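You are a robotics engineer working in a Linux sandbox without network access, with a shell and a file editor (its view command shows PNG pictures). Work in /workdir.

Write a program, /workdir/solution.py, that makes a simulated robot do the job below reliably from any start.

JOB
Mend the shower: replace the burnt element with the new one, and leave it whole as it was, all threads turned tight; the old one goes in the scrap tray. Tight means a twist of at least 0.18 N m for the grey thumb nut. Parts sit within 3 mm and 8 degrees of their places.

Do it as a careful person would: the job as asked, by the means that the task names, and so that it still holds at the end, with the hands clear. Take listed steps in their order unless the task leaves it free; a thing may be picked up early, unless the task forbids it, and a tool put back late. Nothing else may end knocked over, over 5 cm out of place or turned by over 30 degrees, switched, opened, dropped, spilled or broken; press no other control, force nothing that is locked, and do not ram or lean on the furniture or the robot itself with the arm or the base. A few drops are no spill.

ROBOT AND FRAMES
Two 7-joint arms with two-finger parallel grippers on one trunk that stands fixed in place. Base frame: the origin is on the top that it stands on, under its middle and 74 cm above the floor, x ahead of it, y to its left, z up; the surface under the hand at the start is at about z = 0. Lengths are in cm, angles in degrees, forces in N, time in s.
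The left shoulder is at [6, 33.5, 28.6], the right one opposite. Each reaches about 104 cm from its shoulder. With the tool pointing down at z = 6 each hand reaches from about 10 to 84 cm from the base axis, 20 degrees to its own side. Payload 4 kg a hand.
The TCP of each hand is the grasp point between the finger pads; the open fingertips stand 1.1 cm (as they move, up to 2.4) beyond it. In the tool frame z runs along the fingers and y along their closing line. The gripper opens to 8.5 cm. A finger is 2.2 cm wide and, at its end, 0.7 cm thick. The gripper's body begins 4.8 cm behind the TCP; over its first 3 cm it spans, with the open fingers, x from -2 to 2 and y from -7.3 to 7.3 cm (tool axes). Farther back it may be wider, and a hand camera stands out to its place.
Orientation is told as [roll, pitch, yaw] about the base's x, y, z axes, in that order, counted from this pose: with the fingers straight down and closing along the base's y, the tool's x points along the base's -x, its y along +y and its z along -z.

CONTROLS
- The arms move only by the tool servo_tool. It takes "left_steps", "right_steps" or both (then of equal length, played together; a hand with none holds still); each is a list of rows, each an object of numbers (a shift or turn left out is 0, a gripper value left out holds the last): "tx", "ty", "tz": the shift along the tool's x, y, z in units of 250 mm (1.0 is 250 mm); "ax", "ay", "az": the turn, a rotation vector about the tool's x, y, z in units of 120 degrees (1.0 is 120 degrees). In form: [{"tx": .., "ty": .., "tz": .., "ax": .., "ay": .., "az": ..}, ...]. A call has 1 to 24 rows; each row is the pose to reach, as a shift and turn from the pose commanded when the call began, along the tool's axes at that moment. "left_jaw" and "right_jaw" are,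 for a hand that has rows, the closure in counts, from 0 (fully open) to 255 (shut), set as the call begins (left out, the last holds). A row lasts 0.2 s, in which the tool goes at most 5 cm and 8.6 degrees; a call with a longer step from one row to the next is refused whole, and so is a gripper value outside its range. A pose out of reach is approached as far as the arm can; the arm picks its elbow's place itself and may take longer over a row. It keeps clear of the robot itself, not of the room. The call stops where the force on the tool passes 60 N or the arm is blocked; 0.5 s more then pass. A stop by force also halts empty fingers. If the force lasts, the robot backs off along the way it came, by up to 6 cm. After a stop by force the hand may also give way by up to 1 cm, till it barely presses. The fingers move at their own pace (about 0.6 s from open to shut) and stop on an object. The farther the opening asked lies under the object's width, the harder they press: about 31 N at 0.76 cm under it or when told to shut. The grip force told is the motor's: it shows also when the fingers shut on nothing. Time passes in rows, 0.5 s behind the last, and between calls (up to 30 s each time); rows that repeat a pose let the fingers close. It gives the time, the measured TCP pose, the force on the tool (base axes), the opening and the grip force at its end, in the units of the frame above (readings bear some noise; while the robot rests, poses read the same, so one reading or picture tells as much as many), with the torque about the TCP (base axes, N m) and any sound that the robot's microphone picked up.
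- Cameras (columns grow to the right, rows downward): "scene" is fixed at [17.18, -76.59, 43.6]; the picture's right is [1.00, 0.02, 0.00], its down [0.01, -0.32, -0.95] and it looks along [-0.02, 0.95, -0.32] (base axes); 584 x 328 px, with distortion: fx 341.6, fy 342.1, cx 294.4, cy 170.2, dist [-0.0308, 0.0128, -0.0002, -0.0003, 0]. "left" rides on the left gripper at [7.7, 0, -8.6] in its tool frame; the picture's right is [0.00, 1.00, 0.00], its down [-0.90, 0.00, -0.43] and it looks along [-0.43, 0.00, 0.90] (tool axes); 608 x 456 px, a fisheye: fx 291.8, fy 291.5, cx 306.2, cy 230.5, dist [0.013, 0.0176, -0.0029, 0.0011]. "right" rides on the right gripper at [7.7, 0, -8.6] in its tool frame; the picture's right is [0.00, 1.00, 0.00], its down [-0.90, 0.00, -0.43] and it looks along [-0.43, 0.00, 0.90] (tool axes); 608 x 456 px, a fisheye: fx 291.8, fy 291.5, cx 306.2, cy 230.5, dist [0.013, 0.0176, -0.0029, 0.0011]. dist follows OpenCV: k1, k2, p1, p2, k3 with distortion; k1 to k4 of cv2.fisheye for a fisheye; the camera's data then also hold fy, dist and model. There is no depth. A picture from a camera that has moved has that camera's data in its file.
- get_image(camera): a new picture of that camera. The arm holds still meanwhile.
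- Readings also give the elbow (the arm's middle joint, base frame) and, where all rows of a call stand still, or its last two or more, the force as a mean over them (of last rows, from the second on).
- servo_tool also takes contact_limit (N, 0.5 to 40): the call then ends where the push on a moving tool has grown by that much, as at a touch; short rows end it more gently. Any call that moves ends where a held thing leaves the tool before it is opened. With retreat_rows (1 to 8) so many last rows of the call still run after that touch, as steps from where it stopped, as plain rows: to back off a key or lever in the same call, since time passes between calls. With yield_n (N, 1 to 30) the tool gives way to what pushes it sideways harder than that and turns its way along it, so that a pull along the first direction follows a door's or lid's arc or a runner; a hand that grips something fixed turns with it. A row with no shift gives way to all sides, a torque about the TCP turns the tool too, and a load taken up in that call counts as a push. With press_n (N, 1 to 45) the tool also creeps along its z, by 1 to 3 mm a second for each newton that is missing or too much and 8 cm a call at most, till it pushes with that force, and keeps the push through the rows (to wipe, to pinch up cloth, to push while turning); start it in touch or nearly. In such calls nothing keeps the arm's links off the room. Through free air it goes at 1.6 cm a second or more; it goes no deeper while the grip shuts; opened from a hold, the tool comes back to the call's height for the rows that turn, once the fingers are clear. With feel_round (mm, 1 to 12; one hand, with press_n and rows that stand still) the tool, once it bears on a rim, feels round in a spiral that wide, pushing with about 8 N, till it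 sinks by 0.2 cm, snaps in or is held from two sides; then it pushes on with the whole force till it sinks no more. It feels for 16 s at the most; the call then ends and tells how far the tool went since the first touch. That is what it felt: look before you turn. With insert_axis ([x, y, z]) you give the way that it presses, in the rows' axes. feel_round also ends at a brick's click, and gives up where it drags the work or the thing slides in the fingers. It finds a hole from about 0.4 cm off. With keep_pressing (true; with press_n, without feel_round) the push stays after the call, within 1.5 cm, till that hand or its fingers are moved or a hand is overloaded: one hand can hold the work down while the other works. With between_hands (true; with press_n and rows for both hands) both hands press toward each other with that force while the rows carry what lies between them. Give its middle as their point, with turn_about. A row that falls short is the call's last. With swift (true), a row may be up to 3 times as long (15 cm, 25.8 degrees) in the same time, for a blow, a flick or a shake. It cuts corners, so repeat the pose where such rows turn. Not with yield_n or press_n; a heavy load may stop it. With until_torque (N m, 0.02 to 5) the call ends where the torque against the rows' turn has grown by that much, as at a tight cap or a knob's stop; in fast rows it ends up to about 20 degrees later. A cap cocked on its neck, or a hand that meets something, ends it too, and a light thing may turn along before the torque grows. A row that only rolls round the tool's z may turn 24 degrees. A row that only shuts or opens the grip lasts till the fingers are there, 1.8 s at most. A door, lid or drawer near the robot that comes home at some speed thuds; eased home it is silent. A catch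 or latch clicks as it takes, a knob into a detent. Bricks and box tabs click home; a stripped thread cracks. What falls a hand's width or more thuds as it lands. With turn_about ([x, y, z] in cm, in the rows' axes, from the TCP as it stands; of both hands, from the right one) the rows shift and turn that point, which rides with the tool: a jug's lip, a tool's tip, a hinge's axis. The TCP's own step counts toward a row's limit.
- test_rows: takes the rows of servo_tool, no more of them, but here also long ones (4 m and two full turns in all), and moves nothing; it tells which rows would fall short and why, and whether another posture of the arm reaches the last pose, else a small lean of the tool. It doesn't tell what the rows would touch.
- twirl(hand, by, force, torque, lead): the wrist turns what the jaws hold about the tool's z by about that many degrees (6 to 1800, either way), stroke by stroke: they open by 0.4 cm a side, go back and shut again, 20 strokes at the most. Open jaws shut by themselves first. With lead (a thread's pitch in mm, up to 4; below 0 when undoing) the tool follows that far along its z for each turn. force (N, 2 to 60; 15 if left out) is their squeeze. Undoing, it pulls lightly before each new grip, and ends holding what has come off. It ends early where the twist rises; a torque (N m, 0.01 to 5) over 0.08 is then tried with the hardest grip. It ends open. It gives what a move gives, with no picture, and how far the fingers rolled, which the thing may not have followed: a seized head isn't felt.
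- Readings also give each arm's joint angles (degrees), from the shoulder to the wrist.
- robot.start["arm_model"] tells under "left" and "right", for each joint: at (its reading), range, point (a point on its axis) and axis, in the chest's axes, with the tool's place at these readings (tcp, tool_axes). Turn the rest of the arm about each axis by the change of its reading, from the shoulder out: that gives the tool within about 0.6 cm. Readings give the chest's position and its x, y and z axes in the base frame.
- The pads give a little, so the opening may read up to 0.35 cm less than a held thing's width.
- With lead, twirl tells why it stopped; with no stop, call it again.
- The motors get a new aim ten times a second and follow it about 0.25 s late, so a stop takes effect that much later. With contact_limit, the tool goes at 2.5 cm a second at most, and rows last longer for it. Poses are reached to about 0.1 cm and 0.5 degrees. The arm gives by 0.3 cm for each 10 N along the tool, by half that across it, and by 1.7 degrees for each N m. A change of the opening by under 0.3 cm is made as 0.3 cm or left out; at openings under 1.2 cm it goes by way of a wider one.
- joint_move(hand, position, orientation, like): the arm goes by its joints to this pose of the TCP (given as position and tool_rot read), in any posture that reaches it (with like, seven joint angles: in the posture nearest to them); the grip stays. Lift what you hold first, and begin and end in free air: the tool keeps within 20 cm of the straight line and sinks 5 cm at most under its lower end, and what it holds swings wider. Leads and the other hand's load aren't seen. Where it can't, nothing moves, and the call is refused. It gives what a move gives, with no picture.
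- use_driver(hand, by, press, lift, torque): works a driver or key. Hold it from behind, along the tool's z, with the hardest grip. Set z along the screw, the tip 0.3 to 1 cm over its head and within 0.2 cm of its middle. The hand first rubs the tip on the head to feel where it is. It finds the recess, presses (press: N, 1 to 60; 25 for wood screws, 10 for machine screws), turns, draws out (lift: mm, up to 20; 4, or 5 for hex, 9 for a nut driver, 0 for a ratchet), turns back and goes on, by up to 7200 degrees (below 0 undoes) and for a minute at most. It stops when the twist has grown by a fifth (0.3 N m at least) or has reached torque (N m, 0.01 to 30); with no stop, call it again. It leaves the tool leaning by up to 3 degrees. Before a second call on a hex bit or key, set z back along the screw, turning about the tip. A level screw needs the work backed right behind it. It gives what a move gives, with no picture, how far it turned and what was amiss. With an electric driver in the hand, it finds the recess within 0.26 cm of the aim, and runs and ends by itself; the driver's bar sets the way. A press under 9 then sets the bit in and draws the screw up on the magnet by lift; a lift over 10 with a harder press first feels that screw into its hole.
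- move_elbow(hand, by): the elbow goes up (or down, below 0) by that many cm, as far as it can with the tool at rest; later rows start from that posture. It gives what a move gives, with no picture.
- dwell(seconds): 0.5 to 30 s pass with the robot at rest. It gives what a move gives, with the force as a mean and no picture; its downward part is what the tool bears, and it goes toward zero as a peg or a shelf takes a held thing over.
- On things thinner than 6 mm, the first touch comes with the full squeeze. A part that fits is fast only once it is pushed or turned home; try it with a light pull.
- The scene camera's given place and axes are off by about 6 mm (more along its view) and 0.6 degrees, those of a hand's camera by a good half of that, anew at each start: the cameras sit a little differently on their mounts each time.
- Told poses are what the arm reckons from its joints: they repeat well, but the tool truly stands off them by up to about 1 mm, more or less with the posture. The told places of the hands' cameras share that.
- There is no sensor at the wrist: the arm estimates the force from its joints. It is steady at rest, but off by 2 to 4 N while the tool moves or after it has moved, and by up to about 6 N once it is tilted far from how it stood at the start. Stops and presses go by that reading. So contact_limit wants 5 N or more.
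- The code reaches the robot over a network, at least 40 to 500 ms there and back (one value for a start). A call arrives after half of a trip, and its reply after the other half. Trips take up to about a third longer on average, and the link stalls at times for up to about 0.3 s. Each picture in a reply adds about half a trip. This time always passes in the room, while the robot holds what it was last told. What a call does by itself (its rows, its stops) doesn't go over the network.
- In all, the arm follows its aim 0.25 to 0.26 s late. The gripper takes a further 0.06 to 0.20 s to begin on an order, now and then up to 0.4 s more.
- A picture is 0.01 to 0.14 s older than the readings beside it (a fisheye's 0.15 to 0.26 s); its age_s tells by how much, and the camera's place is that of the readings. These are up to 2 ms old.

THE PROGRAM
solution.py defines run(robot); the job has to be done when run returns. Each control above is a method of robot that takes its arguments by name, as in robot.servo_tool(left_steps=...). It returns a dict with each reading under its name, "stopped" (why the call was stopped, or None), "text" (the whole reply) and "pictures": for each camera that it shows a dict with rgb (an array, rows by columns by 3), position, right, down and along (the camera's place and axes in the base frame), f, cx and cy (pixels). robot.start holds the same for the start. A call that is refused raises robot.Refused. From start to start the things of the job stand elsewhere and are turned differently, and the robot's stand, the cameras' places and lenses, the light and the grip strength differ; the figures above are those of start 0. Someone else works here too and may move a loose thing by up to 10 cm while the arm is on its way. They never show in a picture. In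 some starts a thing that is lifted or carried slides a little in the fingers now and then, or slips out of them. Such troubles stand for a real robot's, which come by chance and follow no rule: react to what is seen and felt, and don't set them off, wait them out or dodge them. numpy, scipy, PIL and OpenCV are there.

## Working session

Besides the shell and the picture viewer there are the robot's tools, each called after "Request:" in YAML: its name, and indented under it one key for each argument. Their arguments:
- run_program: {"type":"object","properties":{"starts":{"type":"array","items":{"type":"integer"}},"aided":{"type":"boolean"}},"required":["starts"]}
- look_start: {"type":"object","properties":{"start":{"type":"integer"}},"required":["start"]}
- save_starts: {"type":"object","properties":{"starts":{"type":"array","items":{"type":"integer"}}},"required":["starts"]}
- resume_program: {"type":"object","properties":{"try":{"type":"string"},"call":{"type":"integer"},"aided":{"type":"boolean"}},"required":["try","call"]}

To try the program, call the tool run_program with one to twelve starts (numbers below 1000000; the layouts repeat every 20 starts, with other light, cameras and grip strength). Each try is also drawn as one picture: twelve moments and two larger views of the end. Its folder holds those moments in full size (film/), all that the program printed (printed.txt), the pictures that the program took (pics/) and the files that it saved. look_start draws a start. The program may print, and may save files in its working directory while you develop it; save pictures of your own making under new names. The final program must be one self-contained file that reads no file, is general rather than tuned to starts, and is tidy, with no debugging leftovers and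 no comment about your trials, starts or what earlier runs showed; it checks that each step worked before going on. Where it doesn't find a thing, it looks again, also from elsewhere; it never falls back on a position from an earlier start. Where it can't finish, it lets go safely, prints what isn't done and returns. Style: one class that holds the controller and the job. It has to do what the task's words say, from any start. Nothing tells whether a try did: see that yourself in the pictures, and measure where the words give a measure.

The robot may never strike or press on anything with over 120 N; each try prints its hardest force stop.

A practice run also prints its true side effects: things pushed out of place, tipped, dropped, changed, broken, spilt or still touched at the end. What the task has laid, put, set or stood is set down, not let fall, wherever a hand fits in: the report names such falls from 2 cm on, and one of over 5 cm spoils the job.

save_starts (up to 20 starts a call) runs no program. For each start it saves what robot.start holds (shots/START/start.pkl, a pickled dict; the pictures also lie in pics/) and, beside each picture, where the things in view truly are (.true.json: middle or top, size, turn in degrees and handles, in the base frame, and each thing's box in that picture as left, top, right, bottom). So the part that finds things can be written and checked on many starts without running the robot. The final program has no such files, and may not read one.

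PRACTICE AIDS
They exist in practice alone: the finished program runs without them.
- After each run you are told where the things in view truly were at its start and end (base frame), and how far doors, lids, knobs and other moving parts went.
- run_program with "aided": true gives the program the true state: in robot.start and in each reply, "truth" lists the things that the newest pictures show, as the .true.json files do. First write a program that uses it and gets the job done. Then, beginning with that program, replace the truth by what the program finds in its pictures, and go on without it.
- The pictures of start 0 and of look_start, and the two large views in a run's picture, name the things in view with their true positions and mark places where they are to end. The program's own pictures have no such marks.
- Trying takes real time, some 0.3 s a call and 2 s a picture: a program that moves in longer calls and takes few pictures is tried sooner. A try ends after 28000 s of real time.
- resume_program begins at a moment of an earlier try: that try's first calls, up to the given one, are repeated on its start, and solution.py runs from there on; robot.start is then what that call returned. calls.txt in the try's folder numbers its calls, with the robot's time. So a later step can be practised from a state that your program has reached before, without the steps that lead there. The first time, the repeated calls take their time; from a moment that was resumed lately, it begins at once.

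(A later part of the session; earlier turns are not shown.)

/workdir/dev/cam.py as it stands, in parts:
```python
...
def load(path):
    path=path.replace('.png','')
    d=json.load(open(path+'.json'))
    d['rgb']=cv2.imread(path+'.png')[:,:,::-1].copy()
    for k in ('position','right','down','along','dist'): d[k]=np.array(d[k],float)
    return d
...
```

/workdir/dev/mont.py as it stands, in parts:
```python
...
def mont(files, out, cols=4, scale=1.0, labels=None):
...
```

```bash
cd /workdir; grep -h "MOVED" runs/015_*/printed.txt; cat > /tmp/s.py <<'E'
import glob,re,sys
for d in sorted(glob.glob('runs/%s_*'%sys.argv[1]),key=lambda s:int(s.split('start')[1])):
    L=open(d+'/printed.txt').read().split('\n'); out=[]
    for i,l in enumerate(L):
        m=re.search(r'change \[(.*)\] tilt (\d+)',l)
        if m:
            v=[float(x) for x in m.group(1).split()]; t=int(m.group(2))
            if max(map(abs,v))>0.17 or t>2: out.append('%s%s t%d'%(re.sub(r'\s+',' ',L[i-1].split('[')[0]),v,t))
    print(d,out)
    print('     sunk',[re.search(r'sunk (\S+)',l).group(1) for l in L if ' sunk ' in l], 'heard',[w for l in L if '!' in l for w in re.findall(r'snap|pop|thud|crack|click',l)], 'UNR',sum('UNREACHED' in l for l in L))
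E
python /tmp/s.py 015; grep -v "twirl\|calib" runs/015_start18/printed.txt | sed 's/stopped in row \([0-9]*\).*got /STOP\1/' | cut -c1-200 | sed -n '1,200p' | grep -v "in hand\|servo_tool\|best" | head -70
```

```text
MOVED late shower rose [ 34.5 -26.4   0. ] [ 33.6 -21.    0. ]
MOVED shower rose [ 33.6 -21.    0. ] [ 33.1 -17.8   0. ]
runs/015_start1 [' 388.9 over tray [-0.02, 0.11, 0.02] t16']
     sunk ['1.52', '1.48', '1.52'] heard ['pop', 'snap'] UNR 0
runs/015_start2 []
     sunk [] heard [] UNR 0
runs/015_start3 [' 293.6 over table [0.2, -0.14, -0.07] t1', ' 378.0 over tray [-0.05, 0.04, -0.02] t16', ' 496.5 over rod [-0.01, 0.21, 0.05] t0']
     sunk ['1.48', '1.46', '1.42', '0.46'] heard ['pop', 'snap'] UNR 0
runs/015_start4 [' 407.9 over tray [-0.05, -0.0, -0.02] t16']
     sunk ['1.48', '1.53', '1.57', '0.44'] heard ['pop', 'snap'] UNR 0
runs/015_start7 [' 280.0 gripped on rod [0.0, -0.0, -0.05] t4', ' 291.9 lifted [-0.06, -0.01, -0.05] t4', ' 299.4 over table [-0.26, 0.08, 0.0] t3', ' 389.4 over tray [-0.06, 0.04, -0.07] t16']
     sunk ['1.57', '1.53', '1.46', '0.51'] heard ['pop', 'snap'] UNR 0
runs/015_start8 [' 332.9 over table [0.13, 0.05, -0.17] t3']
     sunk [] heard [] UNR 0
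runs/015_start11 [' 302.6 gripped on rod [-0.0, 0.0, -0.05] t3', ' 304.2 lifted [-0.02, -0.02, -0.12] t3', ' 312.0 over table [-0.02, -0.01, -0.07] t3', ' 407.0 over tray [-0.04, -0.02, 0.03] t24']
     sunk ['1.45', '1.48', '1.49', '0.48'] heard ['pop', 'snap'] UNR 0
runs/015_start12 [' 284.6 lifted [-0.07, -0.09, -0.14] t3', ' 380.1 over tray [-0.01, -0.02, 0.04] t16']
     sunk ['1.50', '1.54', '1.51', '0.18', '0.11', '0.09', '0.11', '0.14', '0.44'] heard ['pop', 'snap'] UNR 0
runs/015_start13 [' 304.0 over table [0.07, -0.08, -0.27] t1']
     sunk ['1.56', '1.42', '1.44', '0.49'] heard ['pop', 'snap'] UNR 0
runs/015_start16 []
     sunk [] heard [] UNR 0
runs/015_start17 [' 347.8 over table [-0.05, 0.02, -0.39] t1', ' 438.5 over rod [-0.07, -0.04, -0.45] t1', ' 469.9 over rod [-0.06, 0.04, 0.51] t0']
     sunk ['1.52', '1.51', '1.52', '0.50'] heard ['pop', 'snap'] UNR 0
runs/015_start18 []
     sunk ['1.56', '1.49', '1.42'] heard ['pop', 'snap'] UNR 0
   53.2 travelled z 23 [21.54, 10.06, 23.97] [-0.1, -0.2, 160.3] F [-0.8, -0.2, 0.2] gap 5.23 J [67, 24, -4, 89, 2, 67, -91]    
  283.9 gripped on rod [21.56, 9.94, 19.28] [-0.6, 0.3, 99.2] F [0.1, -1.8, -0.8] gap 3.29 J [31, 46, -71, 93, 46, 75, 169]  it has come off its thread and is still held  ([21.5, 10.0, 17.8], 1, 24.0)
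  295.6 lifted [21.54, 10.0, 20.73] [-0.6, 0.4, 99.3] F [-0.8, -0.9, 0.7] gap 3.29 J [82, 26, 16, 93, -7, 62, -144]    ([21.5, 10.0, 19.2], 1, 24.0)
   parking grey thumb nut [ 34.5 -32.5   1. ] 7.279272202625101 13.681709214275278
  305.1 travelled z 31 [34.39, -32.29, 6.55] [-0.8, 0.7, -104.3] F [-1.3, -1.5, 0.4] gap 3.29 J [28, 27, 36, 136, -38, 28, 116]    
  305.1 over table [34.39, -32.29, 6.55] [-0.8, 0.7, -104.3] F [-1.3, -1.5, 0.4] gap 3.29 J [28, 27, 36, 136, -38, 28, 116]    ([34.3, -32.3, 5.1], 2, -179.0)
  308.1 down [34.51, -32.44, 2.44] [-0.5, 0.2, -104.8] F [-0.1, 0.1, 2.3] gap 3.29 J [19, 34, 24, 137, -48, 18, 124]  STOP6 ([34.4, -32.5, 1.0], 1, -180.0)
  310.6 parked [34.47, -32.42, 11.44] [-0.5, 0.3, -104.8] F [-0.4, -0.8, 1.3] gap 5.21 J [37, 20, 47, 133, -25, 37, 104]    ([34.5, -32.5, 1.0], 0, -180.0)
  319.1 travelled z 31 [21.55, 10.02, 23.99] [0.2, -0.1, -110.2] F [-0.2, -1.5, 0.2] gap 4.87 J [82, 24, 18, 90, -7, 68, 7]    
  327.1 closed [21.54, 9.98, 16.76] [0.0, 0.0, -109.8] F [0.1, -1.1, 1.0] gap 3.17 J [82, 29, 18, 97, -10, 56, 10]    ([21.5, 10.0, 12.4], 0, -90.0)
  327.1 gripped on rod [21.54, 9.98, 16.76] [0.0, 0.0, -109.8] F [0.1, -1.1, 1.0] gap 3.17 J [82, 29, 18, 97, -10, 56, 10]    ([21.5, 10.0, 12.4], 0, -90.0)
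  330.5 lifted [21.47, 10.0, 25.94] [0.0, 0.0, -109.9] F [0.8, -0.3, -1.1] gap 3.17 J [82, 23, 18, 88, -7, 71, 7]    ([21.4, 10.0, 21.6], 0, -90.0)
   parking shower rose [ 49.5 -34.    1. ] 6.765221564710022 13.065221564710022
  338.8 travelled z 37 [49.31, -34.08, 11.55] [0.2, -0.4, 175.6] F [-1.1, -0.8, 2.2] gap 3.07 J [27, 35, 43, 106, -30, 51, 26]    
  338.8 over table [49.31, -34.08, 11.55] [0.2, -0.4, 175.6] F [-1.1, -0.8, 2.2] gap 3.07 J [27, 35, 43, 106, -30, 51, 26]    ([49.3, -34.1, 7.2], 0, -168.0)
  341.9 down [49.65, -34.02, 7.56] [0.0, 0.2, 175.1] F [0.1, -1.7, 2.7] gap 3.07 J [24, 39, 39, 108, -34, 45, 28]  STOP6 ([49.7, -34.0, 3.2], 0, -169.0)
  344.5 parked [49.54, -34.05, 16.56] [0.0, 0.3, 175.1] F [1.2, -1.6, 0.8] gap 5.04 J [29, 30, 44, 102, -25, 57, 21]    ([49.6, -34.0, 3.2], 0, -169.0)
  353.0 travelled z 32 [21.52, 9.96, 24.03] [-0.4, 0.1, -109.9] F [-0.2, -1.1, 1.2] gap 7.25 J [82, 24, 18, 90, -8, 68, 8]    
  361.7 closed [21.54, 10.06, 12.61] [0.2, 0.5, -109.9] F [-1.0, -1.3, -0.1] gap 5.35 J [81, 32, 17, 101, -12, 49, 10]    ([21.5, 10.0, 10.5], 0, -90.0)
  361.7 gripped on rod [21.54, 10.06, 12.61] [0.2, 0.5, -109.9] F [-1.0, -1.3, -0.1] gap 5.35 J [81, 32, 17, 101, -12, 49, 10]    ([21.5, 10.0, 10.5], 0, -90.0)
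  365.4 lifted [21.52, 10.08, 23.54] [0.2, 0.5, -109.9] F [-0.2, -2.1, -0.7] gap 5.35 J [82, 24, 17, 91, -7, 66, 7]    ([21.5, 10.1, 21.4], 0, -90.0)
   parking blue heating chamber [25.5 27.5  1. ] 5.0 14.25117527453654
  370.8 travelled z 25 [25.47, 27.55, 9.25] [0.2, 0.4, -109.9] F [-1.6, -1.4, 1.1] gap 5.35 J [79, 55, 16, 59, -14, 67, 6]    
  370.8 over table [25.47, 27.55, 9.25] [0.2, 0.4, -109.9] F [-1.6, -1.4, 1.1] gap 5.35 J [79, 55, 16, 59, -14, 67, 6]    ([25.4, 27.5, 7.2], 0, -90.0)
  373.9 down [25.58, 27.64, 5.21] [0.2, 0.5, -109.9] F [0.0, -0.7, 2.2] gap 5.35 J [79, 58, 16, 60, -15, 63, 6]  STOP7 ([25.5, 27.6, 3.1], 0, -90.0)
  376.4 parked [25.58, 27.6, 14.21] [0.2, 0.5, -109.9] F [0.6, -1.2, -1.0] gap 7.27 J [78, 53, 16, 55, -13, 73, 5]    ([25.5, 27.6, 3.1], 0, -90.0)
  381.4 travelled z 22 [21.5, 10.01, 24.05] [-0.1, 0.1, -109.9] F [-0.9, -1.4, -0.5] gap 5.69 J [82, 24, 17, 90, -8, 68, 7]    
  387.2 closed [21.56, 10.01, 12.6] [0.0, 0.1, -109.9] F [-0.7, -0.4, 2.4] gap 3.72 J [81, 32, 16, 100, -11, 49, 10]    ([21.5, 10.0, 10.0], 0, -90.0)
  387.2 gripped on rod [21.56, 10.01, 12.6] [0.0, 0.1, -109.9] F [-0.7, -0.4, 2.4] gap 3.72 J [81, 32, 16, 100, -11, 49, 10]    ([21.5, 10.0, 10.0], 0, -90.0)
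  390.8 lifted [21.55, 10.05, 23.18] [0.0, 0.1, -109.9] F [-1.7, -0.9, -2.1] gap 3.72 J [81, 24, 16, 91, -7, 66, 7]    ([21.5, 10.1, 20.6], 0, -90.0)
  397.5 travelled z 25 [28.45, -14.66, 15.21] [-0.1, -0.1, -14.9] F [-1.7, 0.2, -0.1] gap 3.72 J [53, 11, 16, 128, -4, 41, 131]    
  397.5 over tray [28.45, -14.66, 15.21] [-0.1, -0.1, -14.9] F [-1.7, 0.2, -0.1] gap 3.72 J [53, 11, 16, 128, -4, 41, 131]    ([28.4, -14.7, 12.6], 0, 5.0)
  401.0 down [28.35, -14.56, 5.19] [0.1, 0.2, -14.9] F [-0.3, -0.4, 1.6] gap 3.72 J [45, 27, 8, 135, -13, 19, 139]  STOP6 ([28.3, -14.6, 2.6], 0, 5.0)
  403.6 scrapped [28.29, -14.61, 17.23] [0.2, 0.2, -14.9] F [0.4, -1.0, -1.4] gap 4.85 J [50, 8, 13, 126, -3, 46, 129]    ([28.3, -14.6, 2.6], 0, 5.0)
  408.5 travelled z 22 [21.63, 10.09, 23.93] [-0.1, -0.4, -110.2] F [0.4, -2.5, 0.7] gap 4.85 J [82, 24, 18, 89, -8, 68, 7]    
  414.4 travelled z 23 [14.84, 23.44, 16.48] [-0.1, -12.2, 164.8] F [0.2, -1.2, 1.0] gap 5.64 J [90, 44, 31, 74, -35, 72, -69]    
  419.6 closed [12.48, 24.0, 4.85] [-0.2, -12.3, 165.4] F [-0.7, -1.7, 2.5] gap 3.77 J [91, 53, 27, 80, -41, 58, -64]    ([12.2, 24.0, 2.2], 0, 127.0)
  419.6 gripped [12.48, 24.0, 4.85] [-0.2, -12.3, 165.4] F [-0.7, -1.7, 2.5] gap 3.77 J [91, 53, 27, 80, -41, 58, -64]    ([12.2, 24.0, 2.2], 0, 127.0)
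  428.7 travelled z 25 [21.3, 10.2, 23.67] [-0.4, -12.5, -51.2] F [-2.3, -2.1, 0.9] gap 3.67 J [80, 29, 5, 82, 7, 77, 51]    
  428.7 over rod [21.3, 10.2, 23.67] [-0.4, -12.5, -51.2] F [-2.3, -2.1, 0.9] gap 3.67 J [80, 29, 5, 82, 7, 77, 51]    ([21.4, 10.0, 21.0], 0, -98.0)
  432.0 aim [21.31, 10.16, 22.26] [-0.1, -12.0, -51.7] F [-0.4, -1.3, -0.1] gap 3.67 J [80, 30, 5, 84, 7, 74, 51]    ([21.4, 10.0, 19.6], 0, -98.0)
  434.5 sunk 1.56 [21.34, 10.2, 20.09] [-0.1, -12.0, -51.7] F [-1.0, -0.3, 0.8] gap 3.67 J [80, 31, 5, 86, 8, 70, 50]    ([21.4, 10.1, 17.4], 0, -98.0)
  438.6 seat [21.38, 10.15, 12.77] [0.0, -12.1, -51.7] F [0.6, -2.1, 2.4] gap 3.67 J [80, 36, 6, 92, 7, 59, 49]  STOP17 ([21.4, 10.0, 10.1], 0, -98.0)
  441.0 press [21.44, 10.17, 12.64] [0.2, -12.2, -52.0] F [1.0, -0.8, 1.2] gap 3.67 J [80, 36, 6, 92, 8, 59, 48] snap STOP9 ([21.5, 10.0, 10.0], 0, -98.0)
  444.0 fitted [21.49, 9.95, 24.01] [-0.2, -11.9, -51.4] F [-0.6, -1.3, 0.6] gap 5.59 J [79, 28, 4, 83, 8, 76, 51]    ([21.5, 10.0, 10.0], 0, -98.0)
  449.2 travelled z 22 [25.5, 27.61, 17.21] [0.0, 0.0, -105.0] F [0.2, -1.6, 1.7] gap 7.2 J [77, 52, 13, 51, -10, 78, 8]    
  454.4 closed [25.46, 27.58, 5.33] [0.0, 0.0, -105.0] F [-0.6, 0.3, 1.2] gap 5.4 J [77, 58, 12, 60, -12, 63, 10]    ([25.4, 27.6, 3.1], 0, -90.0)
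  454.4 gripped [25.46, 27.58, 5.33] [0.0, 0.0, -105.0] F [-0.6, 0.3, 1.2] gap 5.4 J [77, 58, 12, 60, -12, 63, 10]    ([25.4, 27.6, 3.1], 0, -90.0)
  460.7 travelled z 25 [21.58, 10.02, 24.04] [0.0, 0.0, -105.0] F [1.3, -0.2, 0.3] gap 5.4 J [80, 24, 15, 90, -6, 68, 11]    
  460.7 over rod [21.58, 10.02, 24.04] [0.0, 0.0, -105.0] F [1.3, -0.2, 0.3] gap 5.4 J [80, 24, 15, 90, -6, 68, 11]    ([21.5, 10.1, 21.8], 0, -90.0)
  463.8 aim [21.54, 10.01, 17.67] [0.0, 0.1, -105.0] F [-0.5, -1.6, 0.7] gap 5.4 J [79, 28, 13, 96, -7, 57, 12]    ([21.5, 10.1, 15.5], 0, -90.0)
  466.2 sunk 1.49 [21.57, 9.99, 15.44] [0.0, 0.1, -105.0] F [-0.3, 0.0, 1.2] gap 5.4 J [80, 29, 14, 98, -9, 54, 13]    ([21.5, 10.0, 13.3], 0, -90.0)
  468.6 seat [21.56, 9.97, 12.68] [0.0, 0.0, -105.0] F [-0.8, -1.1, 1.4] gap 5.4 J [79, 32, 14, 100, -9, 49, 14]  STOP8 ([21.5, 10.0, 10.5], 0, -90.0)
  471.4 fitted [21.5, 9.99, 24.02] [0.0, 0.1, -105.0] F [-0.4, -1.3, -0.2] gap 7.2 J [80, 23, 14, 90, -6, 67, 10]    ([21.5, 10.0, 10.5], 0, -90.0)
  479.7 travelled z 31 [49.62, -33.88, 19.47] [0.1, 0.0, 179.9] F [-0.1, -1.2, 0.8] gap 4.99 J [29, 28, 44, 99, -22, 62, 22]    
  485.3 closed [49.59, -33.98, 7.43] [0.0, 0.0, 179.9] F [-1.1, -0.4, 0.9] gap 3.12 J [23, 39, 36, 108, -32, 44, 31]    ([49.6, -34.0, 3.2], 0, -169.0)
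  485.3 gripped [49.59, -33.98, 7.43] [0.0, 0.0, 179.9] F [-1.1, -0.4, 0.9] gap 3.12 J [23, 39, 36, 108, -32, 44, 31]    ([49.6, -34.0, 3.2], 0, -169.0)
  494.3 travelled z 37 [21.55, 9.91, 26.21] [-0.1, -0.1, -101.0] F [0.1, -0.7, 0.1] gap 3.12 J [79, 22, 14, 87, -6, 71, 14]    
  494.3 over rod [21.55, 9.91, 26.21] [-0.1, -0.1, -101.0] F [0.1, -0.7, 0.1] gap 3.12 J [79, 22, 14, 87, -6, 71, 14]    ([21.5, 10.0, 22.0], 0, -90.0)
  500.5 aim [21.55, 10.01, 20.31] [0.0, 0.0, -101.0] F [0.5, -1.6, -0.3] gap 3.12 J [78, 26, 12, 94, -6, 61, 15]    ([21.5, 10.1, 16.0], 0, -90.0)
  502.9 sunk 1.42 [21.48, 9.98, 18.11] [0.0, 0.0, -101.0] F [0.2, -1.9, 0.9] gap 3.12 J [79, 27, 14, 96, -7, 58, 16]    ([21.4, 10.0, 13.8], 0, -90.0)
  504.6 seat [21.51, 9.98, 16.69] [0.0, 0.0, -101.0] F [0.0, -0.1, 1.2] gap 3.12 J [79, 28, 13, 97, -8, 56, 16]  STOP5 ([21.5, 10.0, 12.4], 0, -89.0)
  507.5 fitted [21.47, 9.98, 23.96] [0.0, 0.2, -100.9] F [-0.9, 0.4, -1.9] gap 5.04 J [79, 23, 13, 90, -6, 67, 14]    ([21.5, 10.0, 12.4], 0, -89.0)
FAILED no option list index out of range
```

```bash
cd /workdir; grep -l MOVED runs/015_*/printed.txt; grep -h " twirl" runs/015_start18/printed.txt runs/015_start7/printed.txt runs/015_start11/printed.txt | grep -v "!" | cut -c1-170 | head -24;  grep -B2 -A6 "MOVED late" runs/015_start13/printed.txt | cut -c1-200; tail -12 runs/015_start8/calls.txt; grep -h "best" runs/015_start7/printed.txt runs/015_start11/printed.txt | cut -c1-60; grep -h "closed" runs/015_start7/printed.txt | cut -c1-170
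```

```text
runs/015_start7/printed.txt
  129.0 twirl [21.57, 9.99, 18.34] [-0.3, 0.2, -20.9] F [-0.8, -1.0, 0.1] gap 4.99 J [42, 34, -44, 94, 26, 63, 66]    ([21.5, 10.0, 16.8], 0, -95.0)
  191.0 twirl [21.55, 10.04, 18.55] [-0.4, 0.9, 99.4] F [-1.2, -0.5, 0.2] gap 4.87 J [32, 47, -71, 93, 47, 75, 168]    ([21.5, 10.0, 17.0], 0, -155.0)
  264.1 twirl [21.53, 10.01, 18.76] [-0.7, 0.1, 99.5] F [-0.1, -0.6, 0.7] gap 4.87 J [31, 46, -71, 94, 46, 74, 169]    ([21.5, 10.0, 17.3], 0, -155.0)
  283.9 twirl [21.56, 9.94, 19.28] [-0.6, 0.3, 99.2] F [0.1, -1.8, -0.8] gap 3.29 J [31, 46, -71, 93, 46, 75, 169]  it has come off its thread and is still held  ([21.5, 
  121.3 twirl [21.46, 0.11, 18.56] [-0.2, -0.8, -25.2] F [-1.0, -0.2, -0.1] gap 5.04 J [25, 26, -56, 110, 27, 57, 62]    ([21.5, 0.0, 16.8], 0, -94.0)
  196.1 twirl [21.48, 0.1, 18.8] [-0.3, -1.4, -25.0] F [-1.3, 1.4, -0.1] gap 5.0 J [28, 25, -52, 110, 25, 57, 64]    ([21.5, 0.0, 17.0], 0, -100.0)
  271.1 twirl [21.52, 0.05, 19.03] [-0.4, -2.1, -24.6] F [0.1, 0.5, 0.4] gap 4.92 J [28, 25, -52, 110, 25, 58, 64]    ([21.5, 0.0, 17.3], 0, -100.0)
  280.0 twirl [21.39, 0.22, 19.57] [-1.0, 1.7, 115.2] F [-0.1, 1.1, -1.4] gap 3.28 J [16, 52, -93, 109, 54, 83, 172]  it has come off its thread and is still held  ([21.5
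  547.6 twirl [21.54, 0.08, 18.67] [0.4, -0.3, 150.2] F [0.6, 0.4, -0.7] gap 4.88 J [80, 17, 20, 112, -7, 53, -86]    ([21.5, 0.0, 17.2], 0, -105.0)
  611.1 twirl [21.55, 0.06, 18.47] [1.5, -0.7, 150.3] F [-0.7, 0.8, 0.7] gap 4.92 J [78, 18, 18, 111, -8, 54, -86]    ([21.5, 0.0, 16.9], 0, -105.0)
  674.2 twirl [21.58, 0.1, 18.17] [2.1, -0.9, 150.4] F [1.8, -1.0, -0.1] gap 4.92 J [77, 18, 17, 111, -8, 54, -86]    ([21.5, 0.0, 16.7], 0, -105.0)
  717.2 twirl [21.55, 0.05, 18.01] [0.1, -2.5, -157.6] F [2.0, -0.4, 1.1] gap 5.0 J [70, 18, 9, 111, -5, 54, -36]  the twist at the wrist rose to the torque asked for  ([
  138.8 twirl [16.44, -9.98, 18.5] [-0.5, -0.2, -25.3] F [-0.2, -0.1, -0.9] gap 5.04 J [-55, -10, -108, 128, -12, 50, 109]    ([16.5, -10.0, 16.8], 0, -94.0)
  210.4 twirl [16.47, -10.03, 18.73] [0.4, -0.3, -25.3] F [-1.2, -0.4, -1.3] gap 5.0 J [-51, -9, -105, 128, -12, 50, 108]    ([16.5, -10.0, 17.0], 0, -100.0)
  281.9 twirl [16.5, -10.03, 19.07] [1.0, -0.6, -25.4] F [-0.5, -0.5, 0.9] gap 4.88 J [-48, -8, -104, 128, -10, 49, 105]    ([16.5, -10.0, 17.3], 0, -100.0)
  302.6 twirl [16.44, -10.06, 19.66] [0.1, -1.3, 24.8] F [-1.5, 0.6, -0.9] gap 3.28 J [-53, -4, -112, 128, -4, 50, 149]  it has come off its thread and is still held  ([1
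  564.0 twirl [16.52, -10.07, 18.87] [-0.5, -0.9, 149.8] F [0.9, -0.1, 1.2] gap 4.88 J [-47, -35, -76, 128, -38, 67, -39]    ([16.5, -10.0, 17.2], 0, 75.0)
  628.1 twirl [16.5, -10.01, 18.74] [-0.4, -0.7, 149.5] F [0.3, 0.1, -1.2] gap 4.88 J [-50, -42, -72, 128, -42, 73, -32]    ([16.5, -10.0, 16.9], 0, 74.0)
  691.5 twirl [16.49, -10.07, 18.58] [-1.3, -0.8, 149.6] F [-0.9, -1.0, -0.2] gap 4.92 J [-50, -43, -71, 129, -44, 73, -30]    ([16.5, -10.0, 16.7], 0, 74.0)
  741.2 twirl [16.47, -10.04, 18.47] [0.7, 1.0, -36.4] F [-0.8, -0.8, -0.1] gap 4.88 J [-55, -8, -109, 129, -12, 48, 97]  the twist at the wrist rose to the torque asked 
64 357.7 s servo_tool
65 359.9 s servo_tool
66 360.4 s get_image
67 362.5 s servo_tool
68 364.6 s servo_tool
69 365.1 s get_image
70 368.4 s dwell
71 368.8 s get_image
72 369.8 s get_image
73 371.9 s servo_tool
74 373.8 s servo_tool
75 374.4 s get_image
   best ['-4.98 room 7.0 yaw -120 lean 2', '-4.95 room 7.1 y
   best ['-4.97 room 5.2 yaw -160 lean 0', '-4.96 room 6.7 y
   best ['-4.99 room 5.1 yaw -100 lean 0', '-4.93 room 5.5 y
   best ['-2.40 room 2.6 yaw -150 lean 16', '-2.22 room 2.3 
   best ['-0.13 room 1.3 yaw -15 lean 20', '-0.06 room 0.4 y
   best ['-4.98 room 5.4 yaw -105 lean 0', '-4.94 room 3.8 y
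   best ['-4.99 room 5.7 yaw -165 lean 0', '-4.93 room 7.0 y
   best ['-4.81 room 3.5 yaw 165 lean 0', '-4.74 room 3.2 ya
   best ['-4.70 room 2.9 yaw -105 lean 0', '-4.63 room 3.2 y
   best ['-4.97 room 7.3 yaw -120 lean 0', '-4.96 room 7.4 y
   best ['-4.97 room 4.9 yaw -90 lean 1', '-4.96 room 4.8 ya
   best ['-4.99 room 8.7 yaw -115 lean 0', '-4.93 room 7.9 y
   best ['-5.00 room 6.6 yaw 155 lean 0', '-4.93 room 6.9 ya
   best ['-1.51 room 2.7 yaw 165 lean 24', '-1.43 room 2.6 y
   best ['-4.96 room 5.7 yaw -120 lean 0', '-4.96 room 5.5 y
   best ['-4.97 room 6.3 yaw 150 lean 0', '-4.96 room 7.2 ya
   best ['-4.98 room 8.4 yaw -120 lean 0', '-4.94 room 9.5 y
   best ['-4.96 room 5.3 yaw -90 lean 0', '-4.96 room 5.7 ya
  316.7 closed [21.49, -0.04, 16.68] [0.2, 0.1, -115.3] F [-0.2, 0.9, 0.8] gap 3.2 J [35, 23, -39, 113, 19, 50, -19]    ([21.5, 0.0, 12.4], 0, -90.0)
  350.4 closed [21.56, 0.07, 12.61] [-0.1, 0.2, -115.2] F [0.6, 1.8, -0.5] gap 5.32 J [63, 22, -2, 117, 1, 40, -1]    ([21.5, 0.0, 10.5], 1, -90.0)
  380.1 closed [21.5, 0.0, 12.65] [0.3, 0.0, -115.4] F [-0.7, -0.4, 0.9] gap 3.76 J [64, 22, -1, 117, 1, 41, -1]    ([21.5, 0.0, 10.0], 0, -90.0)
  411.7 closed [9.59, -1.61, 4.83] [0.1, 19.6, -15.0] F [-0.4, 0.0, -1.0] gap 3.72 J [51, 34, -17, 130, -27, 22, 124]    ([9.2, -1.6, 2.2], 0, -153.0)
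  443.5 closed [16.49, 18.55, 5.16] [0.1, 0.1, -105.1] F [-0.2, 0.3, -0.5] gap 5.32 J [82, 46, 6, 89, -6, 46, 1]    ([16.6, 18.6, 3.1], 0, -75.0)
  482.3 closed [33.04, -17.78, 7.5] [-0.2, 0.1, -105.0] F [0.2, 0.9, 0.7] gap 3.2 J [44, 25, 20, 130, -19, 27, 66]    ([33.0, -17.8, 3.2], 0, -134.0)
  510.9 closed [28.41, 18.3, 2.56] [-0.4, 0.2, -119.9] F [1.1, -0.4, 1.4] gap 3.28 J [75, 52, 16, 82, -17, 48, 7]    ([28.4, 18.3, 1.0], 0, 165.0)
```

```bash
cd /workdir; cat > dev/data.py <<'E'
import glob, pickle, json, cv2, numpy as np
def entries(d):
    log=pickle.load(open(d+'/log.pkl','rb'))
    files=sorted(f for f in glob.glob(d+'/pics/*.png') if not f.split('/')[-1].startswith('000'))
    for e,f in zip(log,files):
        e['file']=f; e['run']=d; e['T']={t['name']:t for t in e.get('truth') or []}
    return log[:len(files)]
def pic(e):
    c=dict(e['cam']); c['rgb']=cv2.imread(e['file'])[:,:,::-1].copy(); return c
def runs(*ns):
    return [d for n in ns for d in sorted(glob.glob('/workdir/runs/%03d_*'%n),key=lambda s:int(s.split('start')[1]))]
E
python - <<'E'
import sys; sys.path.insert(0,'/workdir/dev')
from data import *; from mont import mont
es=entries('/workdir/runs/015_start7'); print(len(es),[ (i,e['tag']) for i,e in enumerate(es)])
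sel=[e for e in es if e['tag'] not in ('calib',)]
mont([e['file'] for e in sel],'/tmp/a.png',7,0.46,[e['tag'] for e in sel])
E
```

```text
61 [(0, 'survey'), (1, 'survey'), (2, 'survey'), (3, 'calib'), (4, 'calib'), (5, 'calib'), (6, 'calib'), (7, 'calib'), (8, 'calib'), (9, 'calib'), (10, 'calib'), (11, 'on rod grey thumb nut'), (12, 'at nut'), (13, 'gripped on rod grey thumb nut'), (14, 'lifted grey thumb nut'), (15, 'over table grey thumb nut'), (16, 'parked grey thumb nut'), (17, 'on rod shower rose'), (18, 'gripped on rod shower rose'), (19, 'lifted shower rose'), (20, 'over table shower rose'), (21, 'parked shower rose'), (22, 'on rod blue heating chamber'), (23, 'gripped on rod blue heating chamber'), (24, 'lifted blue heating chamber'), (25, 'over table blue heating chamber'), (26, 'parked blue heating chamber'), (27, 'on rod burnt element'), (28, 'gripped on rod burnt element'), (29, 'lifted burnt element'), (30, 'over tray burnt element'), (31, 'scrapped'), (32, 'bare seat'), (33, 'hover new element'), (34, 'near new element'), (35, 'gripped new element'), (36, 'over rod new element'), (37, 'seated new element'), (38, 'fitted new element'), (39, 'hover blue heating chamber'), (40, 'near blue heating chamber'), (41, 'gripped blue heating chamber'), (42, 'over rod blue heating chamber'), (43, 'seated blue heating chamber'), (44, 'fitted blue heating chamber'), (45, 'hover shower rose'), (46, 'near shower rose'), (47, 'hover shower rose'), (48, 'hover shower rose'), (49, 'near shower rose'), (50, 'gripped shower rose'), (51, 'over rod shower rose'), (52, 'seated shower rose'), (53, 'fitted shower rose'), (54, 'hover grey thumb nut'), (55, 'near grey thumb nut'), (56, 'gripped grey thumb nut'), (57, 'over rod grey thumb nut'), (58, 'nut started'), (59, 'fitted grey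 thumb nut'), (60, 'end')]
```

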